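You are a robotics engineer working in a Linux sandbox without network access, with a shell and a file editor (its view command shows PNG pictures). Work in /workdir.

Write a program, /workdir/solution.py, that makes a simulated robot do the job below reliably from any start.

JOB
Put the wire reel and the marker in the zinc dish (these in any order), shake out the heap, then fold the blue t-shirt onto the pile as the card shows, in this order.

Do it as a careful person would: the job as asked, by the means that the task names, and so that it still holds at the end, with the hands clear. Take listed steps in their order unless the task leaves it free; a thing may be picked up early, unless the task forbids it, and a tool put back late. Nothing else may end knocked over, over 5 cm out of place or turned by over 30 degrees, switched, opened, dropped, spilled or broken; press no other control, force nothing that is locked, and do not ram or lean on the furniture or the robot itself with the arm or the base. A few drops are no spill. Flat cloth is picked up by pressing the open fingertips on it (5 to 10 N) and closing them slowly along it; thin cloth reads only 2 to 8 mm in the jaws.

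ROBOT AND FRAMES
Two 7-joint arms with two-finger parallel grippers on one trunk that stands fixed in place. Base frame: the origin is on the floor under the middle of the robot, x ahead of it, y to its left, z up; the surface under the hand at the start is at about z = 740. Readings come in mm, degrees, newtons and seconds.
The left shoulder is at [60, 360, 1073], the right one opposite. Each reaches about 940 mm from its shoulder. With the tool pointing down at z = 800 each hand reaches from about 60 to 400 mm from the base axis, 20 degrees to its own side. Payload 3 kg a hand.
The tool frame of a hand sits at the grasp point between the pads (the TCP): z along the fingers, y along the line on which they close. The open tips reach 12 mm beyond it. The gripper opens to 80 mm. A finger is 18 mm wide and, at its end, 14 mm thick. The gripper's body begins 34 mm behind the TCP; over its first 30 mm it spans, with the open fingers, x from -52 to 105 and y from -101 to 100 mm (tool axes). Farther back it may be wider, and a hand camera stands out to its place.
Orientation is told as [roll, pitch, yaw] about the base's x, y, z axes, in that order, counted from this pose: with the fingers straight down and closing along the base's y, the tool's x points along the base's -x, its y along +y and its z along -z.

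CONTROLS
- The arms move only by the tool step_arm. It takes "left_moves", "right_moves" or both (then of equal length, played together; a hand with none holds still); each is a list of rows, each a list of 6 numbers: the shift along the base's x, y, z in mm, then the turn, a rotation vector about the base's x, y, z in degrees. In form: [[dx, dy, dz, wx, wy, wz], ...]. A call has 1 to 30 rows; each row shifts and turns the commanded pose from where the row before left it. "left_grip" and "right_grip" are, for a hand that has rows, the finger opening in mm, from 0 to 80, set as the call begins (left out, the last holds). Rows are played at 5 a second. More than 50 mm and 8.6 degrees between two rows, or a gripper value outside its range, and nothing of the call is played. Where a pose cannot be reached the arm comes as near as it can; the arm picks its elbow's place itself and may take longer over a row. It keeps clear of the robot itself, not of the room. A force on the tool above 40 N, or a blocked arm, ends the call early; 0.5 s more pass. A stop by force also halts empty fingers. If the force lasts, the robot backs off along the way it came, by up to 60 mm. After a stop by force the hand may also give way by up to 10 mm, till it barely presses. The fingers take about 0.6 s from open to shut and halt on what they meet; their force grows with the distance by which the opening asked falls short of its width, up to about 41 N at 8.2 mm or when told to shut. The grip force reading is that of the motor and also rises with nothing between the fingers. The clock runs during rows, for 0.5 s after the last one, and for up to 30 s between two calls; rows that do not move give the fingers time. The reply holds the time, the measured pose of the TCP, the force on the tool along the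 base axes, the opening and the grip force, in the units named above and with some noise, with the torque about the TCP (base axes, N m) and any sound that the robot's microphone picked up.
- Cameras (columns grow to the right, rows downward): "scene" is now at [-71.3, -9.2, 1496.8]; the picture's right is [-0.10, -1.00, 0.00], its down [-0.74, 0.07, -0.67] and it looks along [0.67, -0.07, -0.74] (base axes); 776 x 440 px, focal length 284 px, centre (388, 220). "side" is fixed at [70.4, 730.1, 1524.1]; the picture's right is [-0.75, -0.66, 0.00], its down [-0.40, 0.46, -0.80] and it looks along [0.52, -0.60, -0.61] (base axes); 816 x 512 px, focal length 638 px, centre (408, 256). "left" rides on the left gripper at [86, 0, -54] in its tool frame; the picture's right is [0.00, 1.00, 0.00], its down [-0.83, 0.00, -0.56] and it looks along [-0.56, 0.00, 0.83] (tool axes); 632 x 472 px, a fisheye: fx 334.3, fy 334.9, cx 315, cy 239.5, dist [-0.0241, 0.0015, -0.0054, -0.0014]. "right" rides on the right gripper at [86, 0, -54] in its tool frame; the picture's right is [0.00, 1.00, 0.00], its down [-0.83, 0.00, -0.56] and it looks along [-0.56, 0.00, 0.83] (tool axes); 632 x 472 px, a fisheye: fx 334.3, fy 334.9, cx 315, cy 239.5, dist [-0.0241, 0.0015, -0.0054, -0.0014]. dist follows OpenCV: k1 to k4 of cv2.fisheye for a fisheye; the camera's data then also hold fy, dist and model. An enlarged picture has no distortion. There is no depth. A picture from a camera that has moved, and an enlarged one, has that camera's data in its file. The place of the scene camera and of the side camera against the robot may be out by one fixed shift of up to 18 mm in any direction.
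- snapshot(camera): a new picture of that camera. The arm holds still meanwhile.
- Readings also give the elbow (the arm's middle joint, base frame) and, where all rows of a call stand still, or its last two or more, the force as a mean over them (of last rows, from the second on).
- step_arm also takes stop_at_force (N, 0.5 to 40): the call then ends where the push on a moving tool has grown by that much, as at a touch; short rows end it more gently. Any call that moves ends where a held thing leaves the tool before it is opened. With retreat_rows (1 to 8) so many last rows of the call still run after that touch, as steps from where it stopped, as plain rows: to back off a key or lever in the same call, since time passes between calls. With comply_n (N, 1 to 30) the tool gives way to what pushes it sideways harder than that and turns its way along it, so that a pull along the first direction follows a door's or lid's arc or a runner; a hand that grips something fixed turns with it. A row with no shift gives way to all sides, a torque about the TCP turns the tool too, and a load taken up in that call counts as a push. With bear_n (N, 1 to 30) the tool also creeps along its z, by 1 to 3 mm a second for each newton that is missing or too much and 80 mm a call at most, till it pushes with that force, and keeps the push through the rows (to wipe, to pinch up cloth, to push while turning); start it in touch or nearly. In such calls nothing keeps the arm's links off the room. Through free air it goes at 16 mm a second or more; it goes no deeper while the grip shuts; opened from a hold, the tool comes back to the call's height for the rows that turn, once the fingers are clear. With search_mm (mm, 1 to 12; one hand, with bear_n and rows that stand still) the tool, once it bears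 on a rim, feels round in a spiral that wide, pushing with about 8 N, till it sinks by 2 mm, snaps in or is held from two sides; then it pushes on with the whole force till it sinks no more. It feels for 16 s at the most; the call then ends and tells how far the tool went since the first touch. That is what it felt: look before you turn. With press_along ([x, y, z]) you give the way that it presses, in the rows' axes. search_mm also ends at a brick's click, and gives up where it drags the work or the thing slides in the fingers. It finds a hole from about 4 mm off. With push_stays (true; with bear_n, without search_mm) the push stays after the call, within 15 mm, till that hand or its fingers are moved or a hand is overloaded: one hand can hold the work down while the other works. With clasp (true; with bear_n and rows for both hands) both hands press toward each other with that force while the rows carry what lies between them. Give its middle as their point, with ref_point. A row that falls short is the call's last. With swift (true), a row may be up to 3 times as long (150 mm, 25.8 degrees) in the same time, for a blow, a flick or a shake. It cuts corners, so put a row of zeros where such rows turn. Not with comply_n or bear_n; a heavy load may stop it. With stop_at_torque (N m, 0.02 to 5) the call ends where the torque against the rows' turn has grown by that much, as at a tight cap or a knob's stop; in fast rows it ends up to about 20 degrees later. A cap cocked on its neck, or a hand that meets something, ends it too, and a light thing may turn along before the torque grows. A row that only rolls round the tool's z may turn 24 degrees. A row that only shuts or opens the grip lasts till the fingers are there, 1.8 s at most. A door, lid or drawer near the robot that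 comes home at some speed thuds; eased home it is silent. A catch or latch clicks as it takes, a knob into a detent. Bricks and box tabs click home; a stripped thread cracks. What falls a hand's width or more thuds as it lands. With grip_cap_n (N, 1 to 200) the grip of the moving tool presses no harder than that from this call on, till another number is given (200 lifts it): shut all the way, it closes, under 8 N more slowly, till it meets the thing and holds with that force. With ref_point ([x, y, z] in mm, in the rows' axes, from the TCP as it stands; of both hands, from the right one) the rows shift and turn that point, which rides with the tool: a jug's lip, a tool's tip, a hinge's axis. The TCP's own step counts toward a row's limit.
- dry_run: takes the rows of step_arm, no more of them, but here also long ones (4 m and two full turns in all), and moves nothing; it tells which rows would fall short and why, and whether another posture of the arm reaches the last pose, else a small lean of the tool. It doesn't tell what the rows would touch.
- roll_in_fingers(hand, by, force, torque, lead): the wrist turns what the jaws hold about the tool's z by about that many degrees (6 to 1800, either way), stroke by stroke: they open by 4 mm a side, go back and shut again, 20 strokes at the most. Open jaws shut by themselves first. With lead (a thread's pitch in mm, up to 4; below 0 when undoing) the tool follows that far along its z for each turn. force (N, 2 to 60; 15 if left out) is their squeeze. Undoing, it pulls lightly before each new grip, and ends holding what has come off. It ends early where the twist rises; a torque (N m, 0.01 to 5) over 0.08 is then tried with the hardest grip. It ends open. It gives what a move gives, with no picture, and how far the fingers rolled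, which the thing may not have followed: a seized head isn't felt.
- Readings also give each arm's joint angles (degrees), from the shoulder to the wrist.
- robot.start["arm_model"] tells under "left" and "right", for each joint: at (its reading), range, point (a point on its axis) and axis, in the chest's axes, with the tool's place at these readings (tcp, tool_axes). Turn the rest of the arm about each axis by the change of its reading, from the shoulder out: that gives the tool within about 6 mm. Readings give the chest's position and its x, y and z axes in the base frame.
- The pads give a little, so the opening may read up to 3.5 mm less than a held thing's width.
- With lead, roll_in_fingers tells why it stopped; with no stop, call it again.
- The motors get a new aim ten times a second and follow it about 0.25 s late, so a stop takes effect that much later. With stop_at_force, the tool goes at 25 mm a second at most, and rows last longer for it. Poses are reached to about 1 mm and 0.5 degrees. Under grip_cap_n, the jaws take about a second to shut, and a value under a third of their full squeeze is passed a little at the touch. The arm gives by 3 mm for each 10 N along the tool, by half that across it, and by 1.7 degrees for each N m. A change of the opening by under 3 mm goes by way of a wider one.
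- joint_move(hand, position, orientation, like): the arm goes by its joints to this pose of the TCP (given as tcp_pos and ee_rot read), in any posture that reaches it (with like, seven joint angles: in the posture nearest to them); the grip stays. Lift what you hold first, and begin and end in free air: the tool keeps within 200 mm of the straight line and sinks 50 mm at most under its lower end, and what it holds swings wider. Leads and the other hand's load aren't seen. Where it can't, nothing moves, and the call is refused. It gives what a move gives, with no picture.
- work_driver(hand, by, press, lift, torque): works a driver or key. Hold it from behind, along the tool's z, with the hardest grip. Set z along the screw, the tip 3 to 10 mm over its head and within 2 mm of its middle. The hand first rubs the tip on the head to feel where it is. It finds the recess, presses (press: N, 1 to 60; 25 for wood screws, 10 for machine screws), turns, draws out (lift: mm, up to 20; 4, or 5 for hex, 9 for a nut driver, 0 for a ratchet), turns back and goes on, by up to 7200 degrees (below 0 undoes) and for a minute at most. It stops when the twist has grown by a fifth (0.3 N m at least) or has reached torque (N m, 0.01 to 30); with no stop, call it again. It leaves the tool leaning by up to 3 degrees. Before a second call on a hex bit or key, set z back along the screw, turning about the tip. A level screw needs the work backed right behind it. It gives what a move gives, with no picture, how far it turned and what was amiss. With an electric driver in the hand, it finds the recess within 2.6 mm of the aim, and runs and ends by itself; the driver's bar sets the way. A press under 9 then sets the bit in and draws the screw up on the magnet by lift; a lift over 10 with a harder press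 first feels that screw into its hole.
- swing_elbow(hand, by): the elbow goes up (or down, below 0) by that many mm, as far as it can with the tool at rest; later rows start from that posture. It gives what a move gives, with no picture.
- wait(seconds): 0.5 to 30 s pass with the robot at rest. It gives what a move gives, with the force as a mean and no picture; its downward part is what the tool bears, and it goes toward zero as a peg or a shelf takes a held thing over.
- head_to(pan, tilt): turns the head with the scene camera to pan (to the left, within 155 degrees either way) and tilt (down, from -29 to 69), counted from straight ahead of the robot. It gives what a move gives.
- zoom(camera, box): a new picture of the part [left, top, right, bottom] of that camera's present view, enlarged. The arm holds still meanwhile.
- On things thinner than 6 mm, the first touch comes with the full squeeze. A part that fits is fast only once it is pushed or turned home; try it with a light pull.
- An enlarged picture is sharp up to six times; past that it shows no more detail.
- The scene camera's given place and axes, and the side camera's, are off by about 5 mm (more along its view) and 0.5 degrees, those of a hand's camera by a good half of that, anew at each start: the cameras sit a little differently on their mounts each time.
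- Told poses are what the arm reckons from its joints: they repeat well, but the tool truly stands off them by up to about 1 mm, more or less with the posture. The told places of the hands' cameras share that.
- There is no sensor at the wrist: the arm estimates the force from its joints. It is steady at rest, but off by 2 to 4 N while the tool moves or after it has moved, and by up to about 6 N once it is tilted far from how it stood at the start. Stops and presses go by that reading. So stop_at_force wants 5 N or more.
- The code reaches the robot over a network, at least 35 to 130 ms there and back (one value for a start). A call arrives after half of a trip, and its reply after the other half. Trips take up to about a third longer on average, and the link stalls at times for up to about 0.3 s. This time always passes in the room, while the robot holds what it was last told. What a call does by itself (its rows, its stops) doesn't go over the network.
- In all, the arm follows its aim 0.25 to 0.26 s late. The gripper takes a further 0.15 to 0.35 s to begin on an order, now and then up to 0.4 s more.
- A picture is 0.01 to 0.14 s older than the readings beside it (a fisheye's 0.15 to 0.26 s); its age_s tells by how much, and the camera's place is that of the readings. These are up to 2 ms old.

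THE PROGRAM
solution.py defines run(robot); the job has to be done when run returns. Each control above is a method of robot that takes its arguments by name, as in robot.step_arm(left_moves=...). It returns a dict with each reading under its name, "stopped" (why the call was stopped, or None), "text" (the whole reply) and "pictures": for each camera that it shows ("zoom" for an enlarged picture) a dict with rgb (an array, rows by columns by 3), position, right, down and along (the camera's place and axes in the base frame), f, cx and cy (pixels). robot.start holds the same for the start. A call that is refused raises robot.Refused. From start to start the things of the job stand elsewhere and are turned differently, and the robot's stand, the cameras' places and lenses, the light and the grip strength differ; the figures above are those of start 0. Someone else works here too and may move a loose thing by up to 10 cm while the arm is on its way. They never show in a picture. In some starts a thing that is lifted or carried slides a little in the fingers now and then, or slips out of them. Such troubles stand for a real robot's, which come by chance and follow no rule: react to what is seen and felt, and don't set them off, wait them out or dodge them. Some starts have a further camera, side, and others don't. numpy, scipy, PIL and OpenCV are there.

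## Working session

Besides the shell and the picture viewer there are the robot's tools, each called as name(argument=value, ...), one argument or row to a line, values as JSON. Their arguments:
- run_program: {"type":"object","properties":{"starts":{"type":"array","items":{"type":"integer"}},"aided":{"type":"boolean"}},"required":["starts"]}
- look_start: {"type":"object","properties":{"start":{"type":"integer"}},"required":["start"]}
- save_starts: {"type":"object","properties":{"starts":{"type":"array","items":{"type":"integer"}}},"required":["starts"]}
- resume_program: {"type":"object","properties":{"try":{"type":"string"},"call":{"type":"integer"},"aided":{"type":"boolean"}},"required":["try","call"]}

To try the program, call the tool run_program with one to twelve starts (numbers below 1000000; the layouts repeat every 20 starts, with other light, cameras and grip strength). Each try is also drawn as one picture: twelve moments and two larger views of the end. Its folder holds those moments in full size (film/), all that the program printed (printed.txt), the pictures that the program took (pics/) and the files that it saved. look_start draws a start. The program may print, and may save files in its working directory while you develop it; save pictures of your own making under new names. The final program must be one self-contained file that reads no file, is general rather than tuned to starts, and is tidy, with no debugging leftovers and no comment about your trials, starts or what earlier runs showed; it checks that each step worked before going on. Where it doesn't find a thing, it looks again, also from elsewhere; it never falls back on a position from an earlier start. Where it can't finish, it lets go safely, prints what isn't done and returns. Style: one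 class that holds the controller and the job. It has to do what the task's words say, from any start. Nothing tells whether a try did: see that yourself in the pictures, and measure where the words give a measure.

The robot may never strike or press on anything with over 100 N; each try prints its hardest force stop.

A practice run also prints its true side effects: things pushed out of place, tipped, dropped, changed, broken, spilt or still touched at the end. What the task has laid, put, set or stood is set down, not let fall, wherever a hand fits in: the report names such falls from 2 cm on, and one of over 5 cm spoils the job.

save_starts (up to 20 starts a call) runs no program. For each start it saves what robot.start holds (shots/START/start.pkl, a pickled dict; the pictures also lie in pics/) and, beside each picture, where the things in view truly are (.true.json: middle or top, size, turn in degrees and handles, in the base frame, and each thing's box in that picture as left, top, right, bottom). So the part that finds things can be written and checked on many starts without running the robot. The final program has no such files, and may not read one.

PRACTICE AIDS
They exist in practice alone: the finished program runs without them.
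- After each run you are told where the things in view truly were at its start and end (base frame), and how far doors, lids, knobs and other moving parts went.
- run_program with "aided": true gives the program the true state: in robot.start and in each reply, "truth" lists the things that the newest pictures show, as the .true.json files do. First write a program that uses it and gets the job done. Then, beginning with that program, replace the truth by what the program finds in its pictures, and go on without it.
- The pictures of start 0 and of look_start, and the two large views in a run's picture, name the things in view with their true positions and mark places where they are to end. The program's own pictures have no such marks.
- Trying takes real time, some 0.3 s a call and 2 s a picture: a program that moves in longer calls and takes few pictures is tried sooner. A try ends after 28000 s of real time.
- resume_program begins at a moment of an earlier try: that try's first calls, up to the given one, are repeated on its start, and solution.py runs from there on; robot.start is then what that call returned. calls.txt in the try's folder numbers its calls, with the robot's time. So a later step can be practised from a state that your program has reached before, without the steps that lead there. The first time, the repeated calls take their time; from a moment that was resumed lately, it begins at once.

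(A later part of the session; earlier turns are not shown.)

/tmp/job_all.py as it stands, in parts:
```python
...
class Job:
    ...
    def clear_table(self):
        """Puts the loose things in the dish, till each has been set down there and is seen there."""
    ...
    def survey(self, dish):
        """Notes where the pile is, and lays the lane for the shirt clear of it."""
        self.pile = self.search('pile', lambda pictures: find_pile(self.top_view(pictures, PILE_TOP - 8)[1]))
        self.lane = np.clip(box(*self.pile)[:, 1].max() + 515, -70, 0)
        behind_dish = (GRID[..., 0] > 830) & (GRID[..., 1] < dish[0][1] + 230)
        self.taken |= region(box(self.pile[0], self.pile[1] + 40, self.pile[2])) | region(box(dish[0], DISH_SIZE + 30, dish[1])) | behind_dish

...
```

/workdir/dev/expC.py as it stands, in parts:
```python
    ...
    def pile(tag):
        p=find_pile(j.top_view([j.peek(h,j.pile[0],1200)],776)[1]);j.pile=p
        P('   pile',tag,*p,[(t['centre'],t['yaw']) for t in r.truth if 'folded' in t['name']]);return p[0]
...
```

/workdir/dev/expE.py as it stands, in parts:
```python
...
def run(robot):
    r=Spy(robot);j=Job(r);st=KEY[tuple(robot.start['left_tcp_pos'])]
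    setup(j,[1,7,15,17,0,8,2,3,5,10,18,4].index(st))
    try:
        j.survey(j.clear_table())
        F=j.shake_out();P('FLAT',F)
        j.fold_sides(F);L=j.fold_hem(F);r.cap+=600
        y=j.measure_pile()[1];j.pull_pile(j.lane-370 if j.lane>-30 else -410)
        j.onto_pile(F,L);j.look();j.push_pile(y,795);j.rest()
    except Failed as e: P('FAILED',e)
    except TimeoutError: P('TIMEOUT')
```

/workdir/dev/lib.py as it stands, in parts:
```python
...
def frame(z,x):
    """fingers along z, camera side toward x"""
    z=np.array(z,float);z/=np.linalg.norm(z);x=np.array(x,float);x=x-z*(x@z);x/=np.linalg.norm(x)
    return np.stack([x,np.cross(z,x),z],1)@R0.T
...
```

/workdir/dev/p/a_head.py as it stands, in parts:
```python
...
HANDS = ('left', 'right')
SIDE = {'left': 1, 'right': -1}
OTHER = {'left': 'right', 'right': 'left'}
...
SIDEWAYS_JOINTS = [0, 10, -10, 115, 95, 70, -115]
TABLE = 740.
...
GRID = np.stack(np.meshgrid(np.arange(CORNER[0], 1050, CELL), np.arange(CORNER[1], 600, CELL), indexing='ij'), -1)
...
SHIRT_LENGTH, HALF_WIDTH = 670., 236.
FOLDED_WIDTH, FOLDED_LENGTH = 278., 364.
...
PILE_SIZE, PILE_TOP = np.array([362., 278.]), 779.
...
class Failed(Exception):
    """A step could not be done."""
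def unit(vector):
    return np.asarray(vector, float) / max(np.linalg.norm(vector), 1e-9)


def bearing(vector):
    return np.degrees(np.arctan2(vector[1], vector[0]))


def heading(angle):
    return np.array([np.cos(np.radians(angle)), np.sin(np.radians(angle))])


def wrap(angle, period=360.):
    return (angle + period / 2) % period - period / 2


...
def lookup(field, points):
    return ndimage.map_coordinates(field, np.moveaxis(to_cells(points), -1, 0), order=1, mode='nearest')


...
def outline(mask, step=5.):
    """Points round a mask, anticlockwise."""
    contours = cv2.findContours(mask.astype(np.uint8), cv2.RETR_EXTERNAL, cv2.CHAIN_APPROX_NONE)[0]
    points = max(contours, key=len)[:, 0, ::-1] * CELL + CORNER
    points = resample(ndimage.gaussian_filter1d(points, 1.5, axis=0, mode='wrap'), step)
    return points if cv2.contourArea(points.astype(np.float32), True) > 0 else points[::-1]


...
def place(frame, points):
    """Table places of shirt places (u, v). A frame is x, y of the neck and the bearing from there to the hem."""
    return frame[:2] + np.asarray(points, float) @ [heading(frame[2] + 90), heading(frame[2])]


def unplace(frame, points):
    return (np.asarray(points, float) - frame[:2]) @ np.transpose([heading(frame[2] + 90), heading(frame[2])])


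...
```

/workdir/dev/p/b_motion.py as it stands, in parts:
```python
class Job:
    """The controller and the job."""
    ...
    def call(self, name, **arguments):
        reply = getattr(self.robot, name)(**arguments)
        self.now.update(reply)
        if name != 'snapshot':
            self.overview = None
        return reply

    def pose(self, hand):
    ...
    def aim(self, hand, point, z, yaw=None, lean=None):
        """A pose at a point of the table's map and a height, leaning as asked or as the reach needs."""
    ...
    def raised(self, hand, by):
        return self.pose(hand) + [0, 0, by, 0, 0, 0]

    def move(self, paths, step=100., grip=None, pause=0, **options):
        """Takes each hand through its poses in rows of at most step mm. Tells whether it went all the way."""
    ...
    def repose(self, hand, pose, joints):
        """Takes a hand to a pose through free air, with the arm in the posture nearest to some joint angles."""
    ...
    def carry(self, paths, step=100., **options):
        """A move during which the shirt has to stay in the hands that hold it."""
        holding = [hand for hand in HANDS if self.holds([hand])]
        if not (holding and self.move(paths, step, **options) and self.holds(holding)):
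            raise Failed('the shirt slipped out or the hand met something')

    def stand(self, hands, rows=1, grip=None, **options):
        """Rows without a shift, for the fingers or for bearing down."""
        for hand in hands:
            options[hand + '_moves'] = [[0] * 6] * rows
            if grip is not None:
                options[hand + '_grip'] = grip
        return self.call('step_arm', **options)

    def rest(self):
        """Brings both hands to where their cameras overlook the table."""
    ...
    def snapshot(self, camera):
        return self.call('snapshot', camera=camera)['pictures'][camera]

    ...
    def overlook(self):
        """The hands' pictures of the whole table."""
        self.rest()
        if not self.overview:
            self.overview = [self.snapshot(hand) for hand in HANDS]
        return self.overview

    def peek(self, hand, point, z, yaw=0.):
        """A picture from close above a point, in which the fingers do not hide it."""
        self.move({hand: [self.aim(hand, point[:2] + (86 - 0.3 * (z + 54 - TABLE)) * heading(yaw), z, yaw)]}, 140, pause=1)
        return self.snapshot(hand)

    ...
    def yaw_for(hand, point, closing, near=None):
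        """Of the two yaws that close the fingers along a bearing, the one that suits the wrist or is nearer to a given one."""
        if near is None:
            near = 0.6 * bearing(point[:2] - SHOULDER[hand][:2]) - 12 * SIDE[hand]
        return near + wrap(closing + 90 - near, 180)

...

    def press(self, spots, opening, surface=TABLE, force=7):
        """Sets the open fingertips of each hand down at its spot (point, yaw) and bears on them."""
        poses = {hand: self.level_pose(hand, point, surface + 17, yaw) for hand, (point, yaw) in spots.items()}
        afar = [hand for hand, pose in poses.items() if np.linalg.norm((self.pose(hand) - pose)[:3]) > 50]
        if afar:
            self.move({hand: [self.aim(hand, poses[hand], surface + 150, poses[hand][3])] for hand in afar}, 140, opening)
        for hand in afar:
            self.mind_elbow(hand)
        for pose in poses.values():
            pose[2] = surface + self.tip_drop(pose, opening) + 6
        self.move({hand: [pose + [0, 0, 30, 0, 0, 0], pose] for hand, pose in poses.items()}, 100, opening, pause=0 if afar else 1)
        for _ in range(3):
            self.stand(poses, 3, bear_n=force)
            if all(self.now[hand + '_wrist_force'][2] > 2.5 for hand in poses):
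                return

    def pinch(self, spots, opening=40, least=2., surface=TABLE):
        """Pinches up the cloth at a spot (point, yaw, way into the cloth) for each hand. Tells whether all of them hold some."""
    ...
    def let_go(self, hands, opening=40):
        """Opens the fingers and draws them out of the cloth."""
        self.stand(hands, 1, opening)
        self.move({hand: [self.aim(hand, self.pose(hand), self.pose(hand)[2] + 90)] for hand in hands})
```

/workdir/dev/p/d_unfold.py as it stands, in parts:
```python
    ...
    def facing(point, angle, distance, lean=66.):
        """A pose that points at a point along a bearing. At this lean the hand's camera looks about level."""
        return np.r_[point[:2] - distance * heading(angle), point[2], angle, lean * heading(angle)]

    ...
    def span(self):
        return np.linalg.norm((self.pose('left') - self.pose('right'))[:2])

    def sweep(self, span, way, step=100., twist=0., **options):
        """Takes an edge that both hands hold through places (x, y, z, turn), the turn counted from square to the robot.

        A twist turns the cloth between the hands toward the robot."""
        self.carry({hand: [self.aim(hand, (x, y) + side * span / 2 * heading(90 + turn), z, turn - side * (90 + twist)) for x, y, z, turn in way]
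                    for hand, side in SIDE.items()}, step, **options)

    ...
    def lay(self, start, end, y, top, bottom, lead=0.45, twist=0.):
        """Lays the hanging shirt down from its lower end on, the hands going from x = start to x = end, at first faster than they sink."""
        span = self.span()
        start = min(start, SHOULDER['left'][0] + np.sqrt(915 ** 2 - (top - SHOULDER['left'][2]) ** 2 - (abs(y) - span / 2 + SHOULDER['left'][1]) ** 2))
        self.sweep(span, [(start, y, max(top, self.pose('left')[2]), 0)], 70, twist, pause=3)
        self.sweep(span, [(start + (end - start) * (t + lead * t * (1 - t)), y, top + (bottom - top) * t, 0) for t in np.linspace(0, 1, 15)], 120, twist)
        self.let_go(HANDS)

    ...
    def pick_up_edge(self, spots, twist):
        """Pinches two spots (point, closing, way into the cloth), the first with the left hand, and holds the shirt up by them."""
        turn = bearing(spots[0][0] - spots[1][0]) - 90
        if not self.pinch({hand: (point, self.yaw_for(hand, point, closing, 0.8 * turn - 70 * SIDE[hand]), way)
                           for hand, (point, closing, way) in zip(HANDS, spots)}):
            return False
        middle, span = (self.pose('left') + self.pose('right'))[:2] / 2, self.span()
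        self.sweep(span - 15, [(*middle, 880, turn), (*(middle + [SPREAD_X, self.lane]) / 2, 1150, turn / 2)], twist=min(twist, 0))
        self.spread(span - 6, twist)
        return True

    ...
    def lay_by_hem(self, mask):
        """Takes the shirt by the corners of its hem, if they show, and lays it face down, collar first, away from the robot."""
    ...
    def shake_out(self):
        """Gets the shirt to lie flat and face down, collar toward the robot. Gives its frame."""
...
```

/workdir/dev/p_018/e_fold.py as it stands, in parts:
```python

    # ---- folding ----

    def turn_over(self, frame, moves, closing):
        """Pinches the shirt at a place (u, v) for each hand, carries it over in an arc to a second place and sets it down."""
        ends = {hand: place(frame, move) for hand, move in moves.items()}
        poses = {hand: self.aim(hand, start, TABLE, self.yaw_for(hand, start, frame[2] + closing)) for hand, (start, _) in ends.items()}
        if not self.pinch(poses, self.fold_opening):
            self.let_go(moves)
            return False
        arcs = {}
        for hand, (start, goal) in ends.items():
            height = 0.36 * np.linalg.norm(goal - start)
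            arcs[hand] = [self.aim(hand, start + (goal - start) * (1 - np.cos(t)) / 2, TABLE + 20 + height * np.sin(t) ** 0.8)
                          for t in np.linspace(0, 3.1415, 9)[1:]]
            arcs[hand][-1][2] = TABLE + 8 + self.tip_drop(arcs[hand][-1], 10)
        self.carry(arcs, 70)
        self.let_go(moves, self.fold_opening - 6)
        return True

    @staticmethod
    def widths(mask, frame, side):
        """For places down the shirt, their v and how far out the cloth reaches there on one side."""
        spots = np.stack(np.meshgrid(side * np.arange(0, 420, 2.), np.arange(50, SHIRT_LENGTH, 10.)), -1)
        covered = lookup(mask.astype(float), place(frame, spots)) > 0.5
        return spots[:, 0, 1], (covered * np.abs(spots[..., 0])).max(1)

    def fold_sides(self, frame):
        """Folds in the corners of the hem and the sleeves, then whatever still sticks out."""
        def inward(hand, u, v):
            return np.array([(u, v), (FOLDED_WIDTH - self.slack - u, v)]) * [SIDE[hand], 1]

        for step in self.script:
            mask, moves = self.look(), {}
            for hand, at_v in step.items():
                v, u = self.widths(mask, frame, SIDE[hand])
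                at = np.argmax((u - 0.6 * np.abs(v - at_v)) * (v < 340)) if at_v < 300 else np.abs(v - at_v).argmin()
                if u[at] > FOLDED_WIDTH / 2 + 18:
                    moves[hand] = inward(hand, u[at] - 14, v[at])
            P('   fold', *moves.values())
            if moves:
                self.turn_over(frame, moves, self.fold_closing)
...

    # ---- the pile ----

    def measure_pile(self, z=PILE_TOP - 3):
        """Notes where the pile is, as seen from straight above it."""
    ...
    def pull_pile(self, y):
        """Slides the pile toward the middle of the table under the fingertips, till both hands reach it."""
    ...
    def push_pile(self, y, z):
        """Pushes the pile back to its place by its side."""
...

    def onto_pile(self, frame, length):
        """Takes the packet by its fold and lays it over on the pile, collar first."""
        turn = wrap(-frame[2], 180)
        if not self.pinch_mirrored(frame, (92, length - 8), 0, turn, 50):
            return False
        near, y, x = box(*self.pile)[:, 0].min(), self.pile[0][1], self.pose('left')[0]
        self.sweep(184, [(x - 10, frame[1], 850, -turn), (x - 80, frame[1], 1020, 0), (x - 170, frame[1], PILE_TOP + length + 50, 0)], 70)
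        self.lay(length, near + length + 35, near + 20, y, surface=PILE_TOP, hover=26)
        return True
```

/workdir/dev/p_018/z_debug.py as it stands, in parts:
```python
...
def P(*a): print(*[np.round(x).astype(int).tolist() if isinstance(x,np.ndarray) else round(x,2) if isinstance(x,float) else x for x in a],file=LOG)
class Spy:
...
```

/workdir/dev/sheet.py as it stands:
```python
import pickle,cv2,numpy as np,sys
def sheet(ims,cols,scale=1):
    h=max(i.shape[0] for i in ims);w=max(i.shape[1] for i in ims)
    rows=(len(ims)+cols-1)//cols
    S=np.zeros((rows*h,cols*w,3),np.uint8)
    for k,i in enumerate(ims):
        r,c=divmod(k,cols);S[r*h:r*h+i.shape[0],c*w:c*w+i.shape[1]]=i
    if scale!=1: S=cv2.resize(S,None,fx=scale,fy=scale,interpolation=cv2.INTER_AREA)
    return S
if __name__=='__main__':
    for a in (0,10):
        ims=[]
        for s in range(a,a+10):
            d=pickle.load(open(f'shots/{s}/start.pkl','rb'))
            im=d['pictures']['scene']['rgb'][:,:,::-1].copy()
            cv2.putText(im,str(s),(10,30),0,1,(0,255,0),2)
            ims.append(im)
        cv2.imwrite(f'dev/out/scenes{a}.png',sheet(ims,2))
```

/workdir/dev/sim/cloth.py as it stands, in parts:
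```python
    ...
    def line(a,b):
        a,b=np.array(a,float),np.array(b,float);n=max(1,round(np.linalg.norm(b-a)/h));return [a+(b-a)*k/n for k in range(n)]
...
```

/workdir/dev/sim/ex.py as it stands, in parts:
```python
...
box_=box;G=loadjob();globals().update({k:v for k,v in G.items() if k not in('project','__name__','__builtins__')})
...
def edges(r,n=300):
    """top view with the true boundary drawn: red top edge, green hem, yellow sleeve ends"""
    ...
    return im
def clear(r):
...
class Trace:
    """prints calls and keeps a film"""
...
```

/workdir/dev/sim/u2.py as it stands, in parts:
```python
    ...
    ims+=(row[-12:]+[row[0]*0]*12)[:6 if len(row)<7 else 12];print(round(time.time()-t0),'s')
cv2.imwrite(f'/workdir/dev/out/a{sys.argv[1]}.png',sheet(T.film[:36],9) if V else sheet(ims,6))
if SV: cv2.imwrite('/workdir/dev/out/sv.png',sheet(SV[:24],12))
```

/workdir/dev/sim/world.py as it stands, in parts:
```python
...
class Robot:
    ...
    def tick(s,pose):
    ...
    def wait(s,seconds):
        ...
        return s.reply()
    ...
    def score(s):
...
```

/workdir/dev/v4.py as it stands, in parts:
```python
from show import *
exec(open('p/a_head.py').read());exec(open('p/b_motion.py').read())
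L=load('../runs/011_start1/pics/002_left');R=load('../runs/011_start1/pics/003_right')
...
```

```bash
cd /workdir/dev; python3 - <<'E'
s=open('p/b_motion.py').read()
s=s.replace('''    def press(self, spots, opening, surface=TABLE, force=7):''','''    def press(self, spots, opening, surface=TABLE, bear_n=7, **options):''').replace("self.stand(poses, 3, bear_n=force)","self.stand(poses, 3, bear_n=bear_n, **options)")
s+='''
    def slip_off(self, hands, onward):
        """Lets go of an edge that trails from the fingers, going on the same way so that it falls flat."""
        self.stand(hands, 1, 18)
        self.move({hand: [self.aim(hand, self.pose(hand)[:2] + 28 * onward, self.pose(hand)[2] + up) for up in (10, 90)] for hand in hands}, 45, 36)
'''
open('p/b_motion.py','w').write(s)
s=open('p/d_unfold.py').read()
s=s.replace("turn = bearing(spots[0][0] - spots[1][0]) - 90","turn = wrap(bearing(spots[0][0] - spots[1][0]) - 90)")
s=s.replace('''np.linspace(0, 1, 15)], 120, twist)
        self.let_go(HANDS)''','''np.linspace(0, 1, 15)], 120, twist)
        self.slip_off(HANDS, unit([end - start, 0]))''')
open('p/d_unfold.py','w').write(s)
s=open('p/e_fold.py').read()
a=s.index("    # ---- the pile ----");b=s.index("    def onto_pile")
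s='''
    # ---- folding ----

    @staticmethod
    def outermost(mask, frame, hand, slant, first, last):
        """The place (u, v) between two v where the outline reaches farthest out on a hand's side, counting v in by slant."""
        spots = unplace(frame, outline(mask))
        return spots[np.argmax(spots @ [SIDE[hand], slant] - 1e3 * ((spots[:, 1] < first) | (spots[:, 1] > last)))]

    def pull_sleeve(self, frame, hand, mask):
        """Draws a sleeve that lies bunched out flat, while the other hand holds the shirt down."""
        tip, other = self.outermost(mask, frame, hand, -0.2, 90, 330), OTHER[hand]
        P('   sleeve', hand, tip)
        if abs(tip[0]) > 335:
            return
        point, middle = place(frame, tip), place(frame, (-25 * SIDE[hand], 200))
        way = inward(mask, point)
        if self.pinch({hand: (point + 14 * way, self.yaw_for(hand, point, frame[2] + self.sleeve_closing), way)}, 36, 1.2, TABLE + 4):
            self.press({other: (middle, self.yaw_for(other, middle, 90))}, 70, bear_n=15, push_stays=True)
            self.move({hand: [self.raised(hand, 10), self.aim(hand, place(frame, (362 * SIDE[hand], 190)), TABLE + 26)]}, 20, stop_at_force=5)
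            P('   pulled', unplace(frame, self.pose(hand)[:2]), self.now[hand + '_wrist_force'], self.opening(hand))
            self.slip_off([hand], heading(frame[2] + 90 * SIDE[hand]))
            self.move({other: [self.raised(other, 90)]})

    def turn_over(self, moves, closing, opening, surface=TABLE, roll=0):
        """Pinches the shirt for each hand (point, way into the cloth, goal), carries it over in an arc and sets it down."""
        if not self.pinch({hand: (point, self.yaw_for(hand, point, closing), way) for hand, (point, way, _) in moves.items()}, opening, 1.5, surface):
            raise Failed('the shirt could not be pinched up for a fold')
        arcs = {}
        for hand, (point, _, goal) in moves.items():
            start, onward = self.pose(hand)[:2], unit(goal - point)
            goal = goal - (start - point) @ onward * onward
            height = 0.36 * np.linalg.norm(goal - start)
            arcs[hand] = [self.aim(hand, start + (goal - start) * (1 - np.cos(t)) / 2, TABLE + 26 + self.drop + height * np.sin(t) ** 0.8,
                                   lean=-roll * t / 3.14 * onward if roll else None) for t in np.linspace(0, 3.1415, 9)[1:]]
        self.carry(arcs, 70)
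        self.slip_off(moves, onward)

    def fold_sides(self, frame):
        """Folds in the sleeves and then the corners of the hem."""
        mask = self.look()
        for hand in HANDS:
            self.pull_sleeve(frame, hand, mask)
        mask = self.look()
        for hand in HANDS:
            point = place(frame, self.outermost(mask, frame, hand, -0.1, 90, 330))
            way = inward(mask, point)
            u, v = unplace(frame, point + self.inset * way)
            goal = place(frame, (SIDE[hand] * (FOLDED_WIDTH - self.slack) - u, v))
            P('   fold', hand, u, v)
            self.turn_over({hand: (point + self.inset * way, way, goal)}, frame[2] + self.sleeve_closing, self.fold_opening, roll=self.roll)
        mask = self.look()
        for hand in HANDS:
            corner = self.outermost(mask, frame, hand, 0.5, 450, 720)
            point = place(frame, corner)
            way = inward(mask, point)
            u, v = HALF_WIDTH - 4 - 0.7 * self.inset, SHIRT_LENGTH - 4 - 0.7 * self.inset
            goal = place(frame, (SIDE[hand] * (FOLDED_WIDTH - self.slack - u), v + 6))
            P('   corner', hand, corner)
            self.turn_over({hand: (point + self.inset * way, way, goal)}, bearing(way) if self.corner_closing else 90, self.fold_opening)

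    @staticmethod
    def extent(mask, frame, first, last):
        """How far the cloth reaches to the right and to the left (u), for each 10 mm between two v."""
        spots = np.stack(np.meshgrid(np.arange(-300, 301, 2.), np.arange(first, last, 10.)), -1)
        covered = np.where(lookup(mask.astype(float), place(frame, spots)) > 0.5, spots[..., 0], 0)
        return covered.min(1), covered.max(1)

    def far_edge(self, mask, frame, inset):
        """For each hand, the place (u, v) on the far edge of the folded shirt that is inset from the corner on its side."""
        spots = unplace(frame, GRID[mask])
        end = np.percentile(spots[:, 1], 99)
        sides = np.median(self.extent(mask, frame, end - 90, end - 30), axis=1)
        across = sides.mean() + max(113, np.ptp(sides) / 2 - inset) * np.array([1, -1])
        return {hand: np.array([u, np.percentile(spots[np.abs(spots[:, 0] - u) < 22, 1], 99)]) for hand, u in zip(HANDS, across)}

    def fold_hem(self, frame):
        """Folds the hem up to the shoulders."""
        mask, back = self.look(TABLE + 6), -heading(frame[2])
        P('   strip', *[side[::4] for side in self.extent(mask, frame, 80, 680)])
        ends = self.far_edge(mask, frame, 24)
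        P('   hem', *ends.values())
        self.turn_over({hand: (place(frame, (u, v - 14)), back, place(frame, (u, 2 * FOLDED_LENGTH - self.slack - (v - 14))))
                        for hand, (u, v) in ends.items()}, frame[2] + 90, 36, TABLE + 3)

'''+s[a:b]+'''    def onto_pile(self, frame, mask):
        """Takes the packet by its fold and lays it over on the pile, collar first."""
        ends, back = self.far_edge(mask, frame, 26), -heading(frame[2])
        P('   packet', *ends.values(), *[side[::4] for side in self.extent(mask, frame, 80, 360)])
        inset, opening = self.packet_pinch
        spots = {hand: (place(frame, end) + inset * back, frame[2] - 90 * SIDE[hand], back) for hand, end in ends.items()}
        if not self.pinch(spots, opening, 3., TABLE + 10):
            raise Failed('the folded shirt could not be picked up')
        (x, y), span = (self.pose('left') + self.pose('right'))[:2] / 2, self.span()
        length = np.mean([v for _, v in ends.values()])
        self.sweep(span, [(x - 10, y, 850, frame[2]), (x - 70, y, 1020, 0), (x - 100, y, PILE_TOP + length + 50, 0)], 70)
        self.snapshot('scene')
        near = self.pile[0][0] + 12 - length / 2
        self.lay(near + length + 20, near + 12, self.pile[0][1], PILE_TOP + length + 20, PILE_TOP + 30)
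'''
open('p/e_fold.py','w').write(s)
E
cat > expG.py <<'E'
def setup(j,k):
    j.above=(28,20)[k%2]
    j.holding=[(200,25,0),(215,25,5),(185,25,-5)][k%3]
    j.relay=k%4==3
    # sleeve closing, inset, opening, roll, drop
    j.sleeve_closing,j.inset,j.fold_opening,j.roll,j.drop=[(90,10,32,0,0),(0,16,36,40,0),(90,24,32,0,0),(0,16,36,0,18)][(k+k//4)%4]
    j.corner_closing=k%2
    j.slack=-27-j.drop*.6
    j.packet_pinch=[(10,50),(28,40)][k//2%2]
    P('VAR',j.above,j.holding,j.relay,j.sleeve_closing,j.inset,j.fold_opening,j.roll,j.drop,j.corner_closing,j.packet_pinch)
def profile(j,point,z):
    j.repose('right',j.facing([*point,z],0 if point[0]>560 else 90,330 if point[0]>560 else 300),SIDEWAYS_JOINTS)
def run(robot):
    r=Spy(robot);j=Job(r);st=KEY[tuple(robot.start['left_tcp_pos'])];r.cap=4700
    setup(j,ORDER.index(st) if st in ORDER else st)
    try:
        j.survey(j.clear_table())
        F=j.shake_out();P('FLAT',F);r.cap=6300
        j.fold_sides(F);j.fold_hem(F);m=j.look(TABLE+10)
        y=j.measure_pile()[1];j.pull_pile(min(j.lane-320,-350))
        j.onto_pile(F,m);j.overlook();j.peek('right',j.pile[0],1200);j.push_pile(y,795);j.rest()
    except Failed as e: P('FAILED',e)
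    except TimeoutError: P('TIMEOUT')
ORDER=[1,7,15,17,0,8,2,3,5,10,18,4]
E
cat > sim/u3.py <<'E'
from ex import *
ims=[];V=int(os.environ.get('V',0));g={**G};exec(open('../expG.py').read(),g)
for st in map(int,sys.argv[2:]):
    t0=time.time();r=Robot(st,c=18,flat=eval(os.environ.get('FLAT','None')));j=clear(r);j.robot=T=Trace(r,V);g['setup'](j,st);row=[]
    look=j.look
    def spy(*a):
        m=look(*a)
        if (not a or a[0]<760) and (r.t>10 or 'FLAT' in os.environ): row.append(edges(r,200))
        return m
    j.look=spy
    try:
        F=j.shake_out();print(st,F,round(r.t));r.c.keep=4;r.c.cmax=.3
        j.fold_sides(F);j.fold_hem(F);m=j.look(750)
        d=min(j.lane-320,-350)-r.pile[1];r.pile[1]+=d;r.fixed[1]=box_(r.pile,[186,143,21],r.pR);j.pile=(r.pile[:2]-[12,0],np.array([345,275]),0)
        P_=r.room[0];k=(P_[:,0]<670)&(P_[:,2]>739)&(P_[:,2]<780)&(np.arange(len(P_))>len(P_)-900)&(P_[:,1]<-300+r.off)&(P_[:,0]>250);P_[k,1]+=d
        j.onto_pile(F,m);r.wait(1);row.append(edges(r,200));print(r.score(),r.t)
    except Failed as e: print(st,'FAILED',e,round(r.t))
    ims+=(row[-12:]+[row[0]*0]*12)[:6 if len(row)<7 else 12];print(round(time.time()-t0),'s')
cv2.imwrite(f'/workdir/dev/out/a{sys.argv[1]}.png',sheet(T.film[:36],9) if V else sheet(ims,6))
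E
cd sim; export OMP_NUM_THREADS=1; (FLAT="(560,0,20,1)" python3 u3.py 1 1 > /tmp/o1 2>&1 & FLAT="(560,0,10,-1)" python3 u3.py 2 2 > /tmp/o2 2>&1; wait); cut -c1-200 /tmp/o1 /tmp/o2
```

```text
VAR 20 (215, 25, 5) False 0 16 36 40 0 1 (10, 50)
   fits 320575 711
   collar [867, 118, 199] 0.96031606
   hangs 424.0 305370 458
   fits 275419 0
   flat [164, -13, 0] [470, 472, 472] 0.2 -0.3
   collar [464, 249, 266] 10.347273
   by hem [811, 204] [809, -223]
   sag 11.0 420.7 421.3
   hangs 420.7 329760 0
   fits 51950 0
   collar [389, 63, 202] 7.991109
   lowest 978.2 [636, 43, 1002] 0.1
   sag 23.0 610.2 611.9
   diagonal 620.2 169416
   fits 180294 454
   collar [498, 249, 238] 4.564484
   lowest 912.7 [619, -60, 878] 1.6
   sag 59.0 735.0 744.4
   sag 53.0 744.4 751.9
   diagonal 745.0 101547
   lowest 885.0 [565, -21, 897] 1.3
   sag 32.0 714.2 717.1
   diagonal 724.1 162711
   fits 166725 0
   collar [493, 301, 234] 1.2585142
   hangs 424.0 216909 0
   swap 424.0 40 [304, 11] [733, -30]
   hangs 424.3 234414 59
   swap 424.3 40 [300, 52] [726, 56]
   fits 247612 239
   collar [784, 65, 190] 9.952997
   by hem [728, 213] [743, -221]
   sag 2.0 428.8 428.8
   hangs 428.8 328131 503
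   swap 428.8 40 [320, 41] [726, 46]
   sag 14.0 400.1 401.1
   hangs 400.1 283194 0
   fits 104056 0
   collar [508, 11, 168] 4.969922
   lowest 885.0 [574, 9, 892] 1.1
   sag 11.0 718.4 718.7
   diagonal 728.4 198450
   fits 200588 277
   collar [573, -236, 137] 1.1360358
   hangs 423.9 283329 401
   fits 272938 0
   flat [161, 4, 1] [472, 472, 475] 0.0 -0.5
   collar [432, 267, -82] 8.526026
   by hem [806, 231] [810, -202]
   sag 5.0 426.8 426.9
   hangs 426.8 330921 0
   fits 59825 0
   collar [401, -51, 156] 6.746601
   lowest 950.9 [631, -3, 980] 0.7
   sag 30.5 630.6 633.5
   diagonal 640.6 112059
   fits 98212 0
   collar [440, -11, 212] 9.591177
   lowest 1074.0 [595, -28, 1087] 0.1
   lowest 914.9 [616, 9, 969] 1.4
   sag 23.0 641.3 642.9
   diagonal 651.3 169353
   fits 147644 0
   collar [443, -289, 115] 7.735928
   lowest 906.1 [649, -45, 887] 3.6
   sag 83.0 726.4 745.1
   sag 20.0 745.1 746.2
   diagonal 736.4 214587
   fits 222219 598
   collar [610, -246, 139] 0.76910657
   hangs 424.1 293805 414
   fits 278588 0
   flat [162, 7, 1] [472, 472, 475] 0.0 -0.8
   collar [477, -250, 99] 9.687542
   by hem [809, 233] [809, -200]
   sag 5.0 427.9 428.0
   hangs 427.9 330894 0
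   fits 69900 0
   collar [424, 102, 202] 6.766455
   lowest 989.8 [582, -28, 1006] 0.7
   sag 35.0 604.6 608.6
   diagonal 614.5 197487
   fits 219312 0
   collar [434, 300, 258] 3.0229695
   hangs 421.3 285030 0
   swap 421.3 40 [317, 51] [681, 19]
   hangs 359.1 231048 372
   fits 253262 0
   flat [133, -4, -7] [468, 470, 475] 0.3 -0.5
   collar [412, 215, 271] 10.042312
   by hem [802, 135] [749, -291]
   sag 11.0 423.4 424.0
   hangs 423.4 323442 0
   fits 63725 0
   collar [405, 72, 208] 7.102765
   lowest 974.8 [588, -10, 1006] 0.1
   sag 9.5 604.3 604.6
   diagonal 614.3 143658
   fits 148219 83
   collar [428, 280, 238] 8.547551
   lowest 909.2 [628, -18, 876] 4.9
   sag 38.0 734.3 738.2
   diagonal 744.3 203715
   fits 204762 0
   collar [615, 212, 216] 1.5318917
   hangs 424.0 281529 0
   swap 424.0 40 [314, 66] [726, 19]
   hangs 408.2 282051 394
   fits 271375 0
   flat [145, 19, -4] [475, 475, 478] 1.0 -1.7
   collar [432, 253, 272] 8.473023
   by hem [812, 188] [768, -243]
   sag 8.0 427.3 427.6
   hangs 427.3 339453 0
   fits 53150 0
   collar [388, -31, 151] 5.347996
   lowest 885.0 [585, -49, 893] 0.4
   sag 26.0 718.8 720.7
   diagonal 728.8 174969
   fits 183088 202
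   collar [503, -268, 131] 2.1936924
   hangs 424.0 283536 394
   fits 282969 0
   flat [158, 11, 0] [470, 471, 472] 1.0 -0.8
1 [157.98451171  11.14117117   0.38190776] 787
   sleeve left [239, 180]
   pulled [362, 190] [-0.4, -0.4, 0.1] 3.6
   sleeve right [-304, 193]
   fold left 367.5 182.8
   fold right -216.5 124.8
   corner left [244, 551]
   corner right [-194, 590]
   strip [0, -222, -202, -182, -136, -146, -154, -158, -172, -184, -198, -210, -150, -32, 0] [0, 120, 122, 118, 120, 120, 120, 116, 118, 116, 116, 114, 108, 102, 98]
   hem [100, 640] [-126, 566]
   packet [92, 345] [-163, 351] [0, -220, -202, -182, -204, -190, -176] [0, 128, 126, 118, 120, 118, 116]
{'far': 21, 'near': 28, 'left': 54, 'right': 41, 'top': 26, 'printup': 0.7, 'neck': [150.0, 167.0], 'indish': [True, True]} 911.9807999993002
145 s
VAR 28 (185, 25, -5) False 90 24 32 0 0 0 (28, 40)
   fits 327762 0
   collar [887, 58, 190] 0.93295616
   hangs 364.0 303084 0
   swap 364.0 40 [346, 60] [684, 47]
   hangs 333.0 239940 466
   fits 271519 0
   flat [167, -2, -4] [475, 478, 478] 0.9 -1.1
   collar [363, 213, -74] 8.888634
   by hem [831, 163] [791, -264]
   sag 8.0 422.6 422.9
   hangs 422.6 334710 0
   fits 50738 0
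   collar [390, 46, 196] 7.2895393
   lowest 962.9 [592, -2, 983] 4.5
   sag 14.0 619.2 619.8
   diagonal 629.2 205065
   fits 229306 654
   collar [518, 274, 241] 0.88426447
   hangs 364.0 259533 422
   fits 268800 0
   flat [148, -54, 6] [468, 470, 478] 1.0 0.2
   collar [836, 91, 193] 9.7760935
   by hem [769, 231] [816, -204]
   sag 11.0 431.2 431.8
   hangs 431.2 326259 0
   fits 69444 0
   collar [417, 18, 198] 6.4774055
   lowest 975.6 [601, 20, 1003] 0.1
   sag 32.0 599.0 602.4
   diagonal 608.9 167418
   fits 188075 207
   collar [488, 280, 240] 4.735436
   lowest 885.3 [603, 12, 880] 0.2
   sag 44.0 721.9 727.2
   diagonal 731.8 96219
   lowest 921.1 [623, 24, 904] 0.8
   sag 59.0 698.8 708.7
   sag 59.0 708.7 718.5
   diagonal 708.8 90297
   lowest 888.4 [617, -47, 874] 0.9
   sag 32.0 729.6 732.4
   diagonal 739.6 188712
   fits 205044 0
   collar [610, 227, 219] 0.8313199
   hangs 364.0 287739 0
   swap 364.0 40 [352, 32] [689, 33]
   hangs 331.2 237834 417
   fits 259106 0
   flat [127, -1, -1] [472, 475, 475] 1.0 -1.2
   collar [460, 256, 266] 8.648746
   by hem [782, 200] [765, -231]
   sag 11.0 425.2 425.8
   hangs 425.2 335646 0
   fits 50812 0
   collar [380, 104, 202] 6.2477427
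   lowest 1008.6 [613, -66, 1006] 0.4
   sag 14.0 599.4 600.1
   diagonal 609.4 76122
   lowest 981.0 [593, 48, 1010] 0.7
   sag 20.0 593.6 594.9
   diagonal 603.6 68571
   lowest 951.2 [571, 60, 996] 1.3
   sag 23.0 610.0 611.7
   diagonal 620.0 131031
   fits 145162 413
   collar [445, 259, 235] 8.065817
   lowest 885.0 [591, -20, 891] 16.4
   sag 5.0 711.6 711.7
   diagonal 721.6 187263
   fits 209744 0
   collar [612, 189, 214] 0.8728374
   hangs 364.0 283167 0
   swap 364.0 40 [349, 41] [688, 39]
   hangs 333.1 235854 423
   fits 273975 0
   flat [146, 11, -2] [480, 480, 482] 1.0 -0.1
   collar [449, 264, 269] 10.373865
   by hem [799, 208] [784, -230]
   sag 8.0 431.9 432.0
   hangs 431.9 331713 0
   fits 50325 0
   collar [363, 95, 212] 7.683735
   lowest 1023.2 [630, 19, 1001] 2.1
   sag -10.0 602.3 602.3
   diagonal 612.3 179712
   fits 198425 0
   collar [419, 306, 258] 6.210124
   lowest 885.0 [623, -42, 886] 7.9
   sag 32.0 717.2 720.0
   diagonal 727.2 85176
   lowest 927.2 [601, 36, 914] 0.2
   sag 23.0 688.9 690.4
   diagonal 698.9 73593
   lowest 885.0 [580, 57, 903] 1.1
   sag 41.0 701.9 706.7
   diagonal 711.9 177264
   fits 207581 319
   collar [600, 253, 224] 1.2203089
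   hangs 363.8 288333 459
   fits 279350 0
   flat [174, -4, -2] [480, 480, 482] 0.2 -0.5
   collar [415, -274, 80] 9.295036
   by hem [828, 197] [811, -238]
   sag -7.0 429.7 429.7
   hangs 429.7 331947 0
   fits 58956 0
   collar [426, 54, 166] 6.5908403
   lowest 885.0 [594, -32, 887] 0.5
   sag 41.0 715.2 719.9
   diagonal 725.4 126297
   fits 134969 0
   collar [544, -114, 156] 6.4074745
   by hem [293, 328] [556, 35]
   sag 8.0 388.5 388.8
   hangs 388.5 155547 0
   fits 154238 18
   collar [448, -310, 89] 7.9128857
   lowest 885.0 [586, -15, 897] 0.7
   sag 11.0 705.4 705.7
   diagonal 715.4 129996
   fits 133275 0
   collar [512, -76, 159] 8.264547
   by hem [282, 315] [546, 40]
   sag -1.0 375.1 375.1
   hangs 375.1 268677 0
   fits 75700 0
   collar [431, 16, 179] 10.50972
   lowest 885.0 [564, -25, 891] 0.5
   sag 23.0 712.0 713.5
   diagonal 722.1 179253
   fits 195731 286
   collar [582, -259, 136] 0.83304125
   hangs 364.1 250488 457
   fits 238206 0
   flat [178, 10, 6] [375, 388, 407] 0.7 -2.8
   collar [477, 274, -86] 7.9311047
   by hem [812, 235] [826, -86]
   sag -16.0 315.4 315.4
   hangs 315.4 275904 0
2 FAILED the shirt does not lie flat 845
145 s
```

```bash
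cd /workdir/dev/sim; export OMP_NUM_THREADS=1; cat > h1.py <<'E'
from ex import *
g={**G};exec(open('../expG.py').read(),g)
r=Robot(1,c=18,flat=(520,0,180,-1));j=clear(r);j.robot=T=Trace(r,1);g['setup'](j,1);j.call('head_to',pan=0,tilt=25)
ims=[];tick=r.tick;n=[0]
def spy(p):
    tick(p);n[0]+=1
    if r.pin['left'] is not None and r.p['left'][0]<500 or ims and len(ims)<24:
        if n[0]%8==0:
            c=dict(position=np.array([450,-3000,1050.]),f=600,cx=110,cy=110,along=np.array([0,1.,0]),right=np.array([1.,0,0]),down=np.array([0,0,-1.]))
            im=np.full((220,220,3),255,np.uint8);P=r.c.P;cv2.line(im,(int(110+(240-450)/5),int(110+(1050-740)/5)),(220,int(110+(1050-740)/5)),(0,0,255));cv2.line(im,(0,172),(52,172),(0,0,255))
            for p in P[::2]: cv2.circle(im,(int(110+(p[0]-450)/5),int(110+(1050-p[2])/5)),1,(90,40,0))
            ims.append(im)
r.tick=spy
j.lay_by_hem(j.look())
cv2.imwrite('/workdir/dev/out/a.png',sheet(ims[:24],8))
E
python3 h1.py | cut -c1-170
```

```text
VAR 20 (215, 25, 5) False 0 16 36 40 0 1 (10, 50)
#2 3 rest<overlook l:330,210,1400 r:330,-210,1400
   by hem [827, 220] [822, -212]
#5 5 press<pinch l:827,220,890 r:822,-212,890
#6 6 press<pinch l:827,220,759 r:822,-212,759
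#7 8 press<pinch l:827,220,755 r:822,-212,755
#8 8 pinch<pick_up_edge l:827,220,757 [-214,643] r:822,-212,757 [210,641]
#9 10 sweep<pick_up_edge l:674,210,1150 [-214,643] r:671,-206,1150 [210,641]
#10 12 sweep<spread l:520,213,1430 [-214,643] r:520,-213,1430 [210,641]
   sag 8.0 425.6 425.9
#12 13 shake<turn_print l:520,213,1430 [-214,643] r:520,-213,1430 [210,641]
   hangs 425.6 345078 0
#14 16 sweep<lay l:195,213,1430 [-214,643] r:195,-213,1430 [210,641]
#15 19 sweep<lay l:842,213,764 [-214,643] r:842,-213,764 [210,641]
#16 21 slip_off<lay l:842,213,764 r:842,-213,764
#17 23 slip_off<lay l:870,213,854 r:870,-213,854
```

View /workdir/dev/out/a.png

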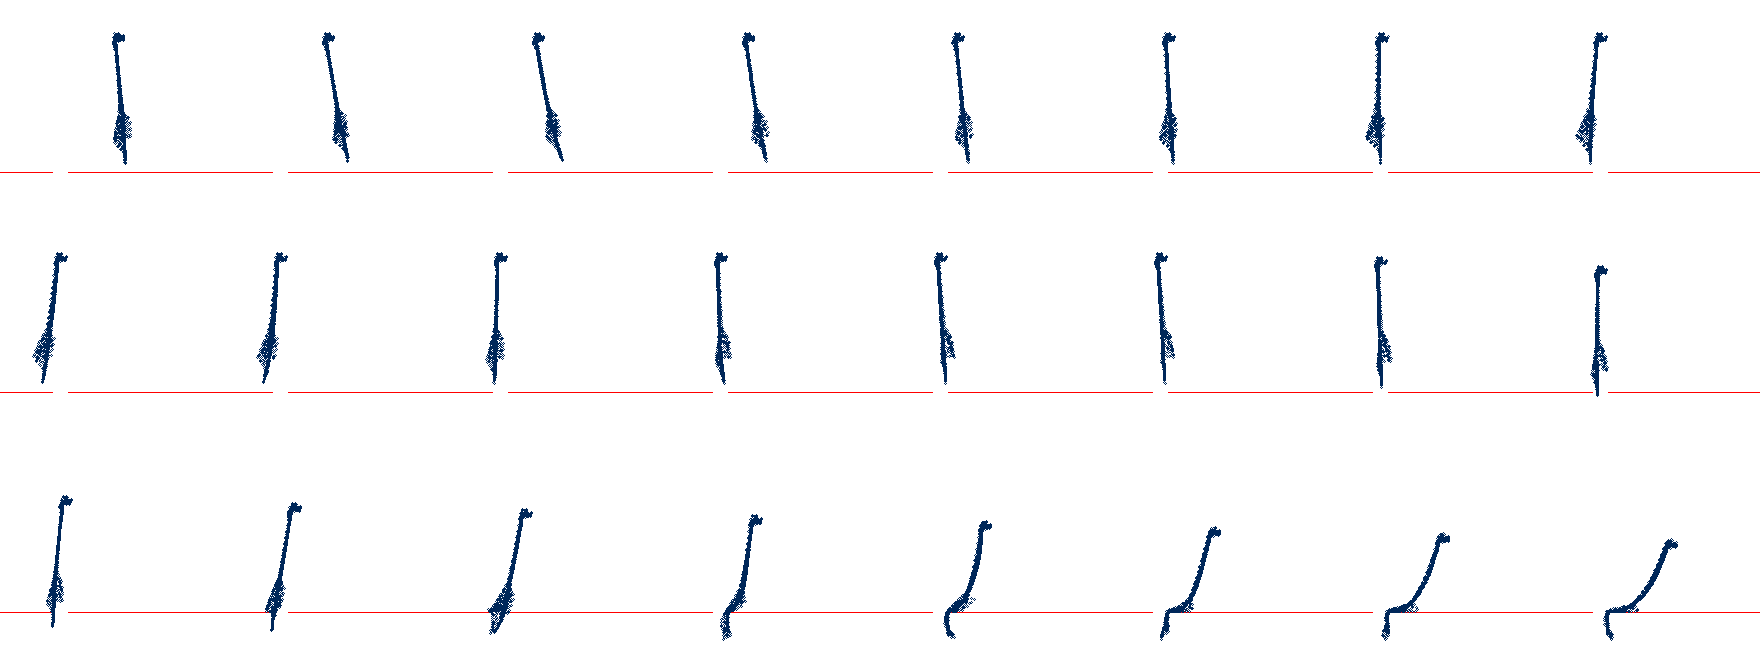

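```bash
cd /workdir/dev/sim; export OMP_NUM_THREADS=1; sed -i 's/len(ims)<24/len(ims)<48/; s/ims\[:24\]/ims[24:48]/' h1.py; python3 h1.py > /dev/null
```

```text
(no output)
```

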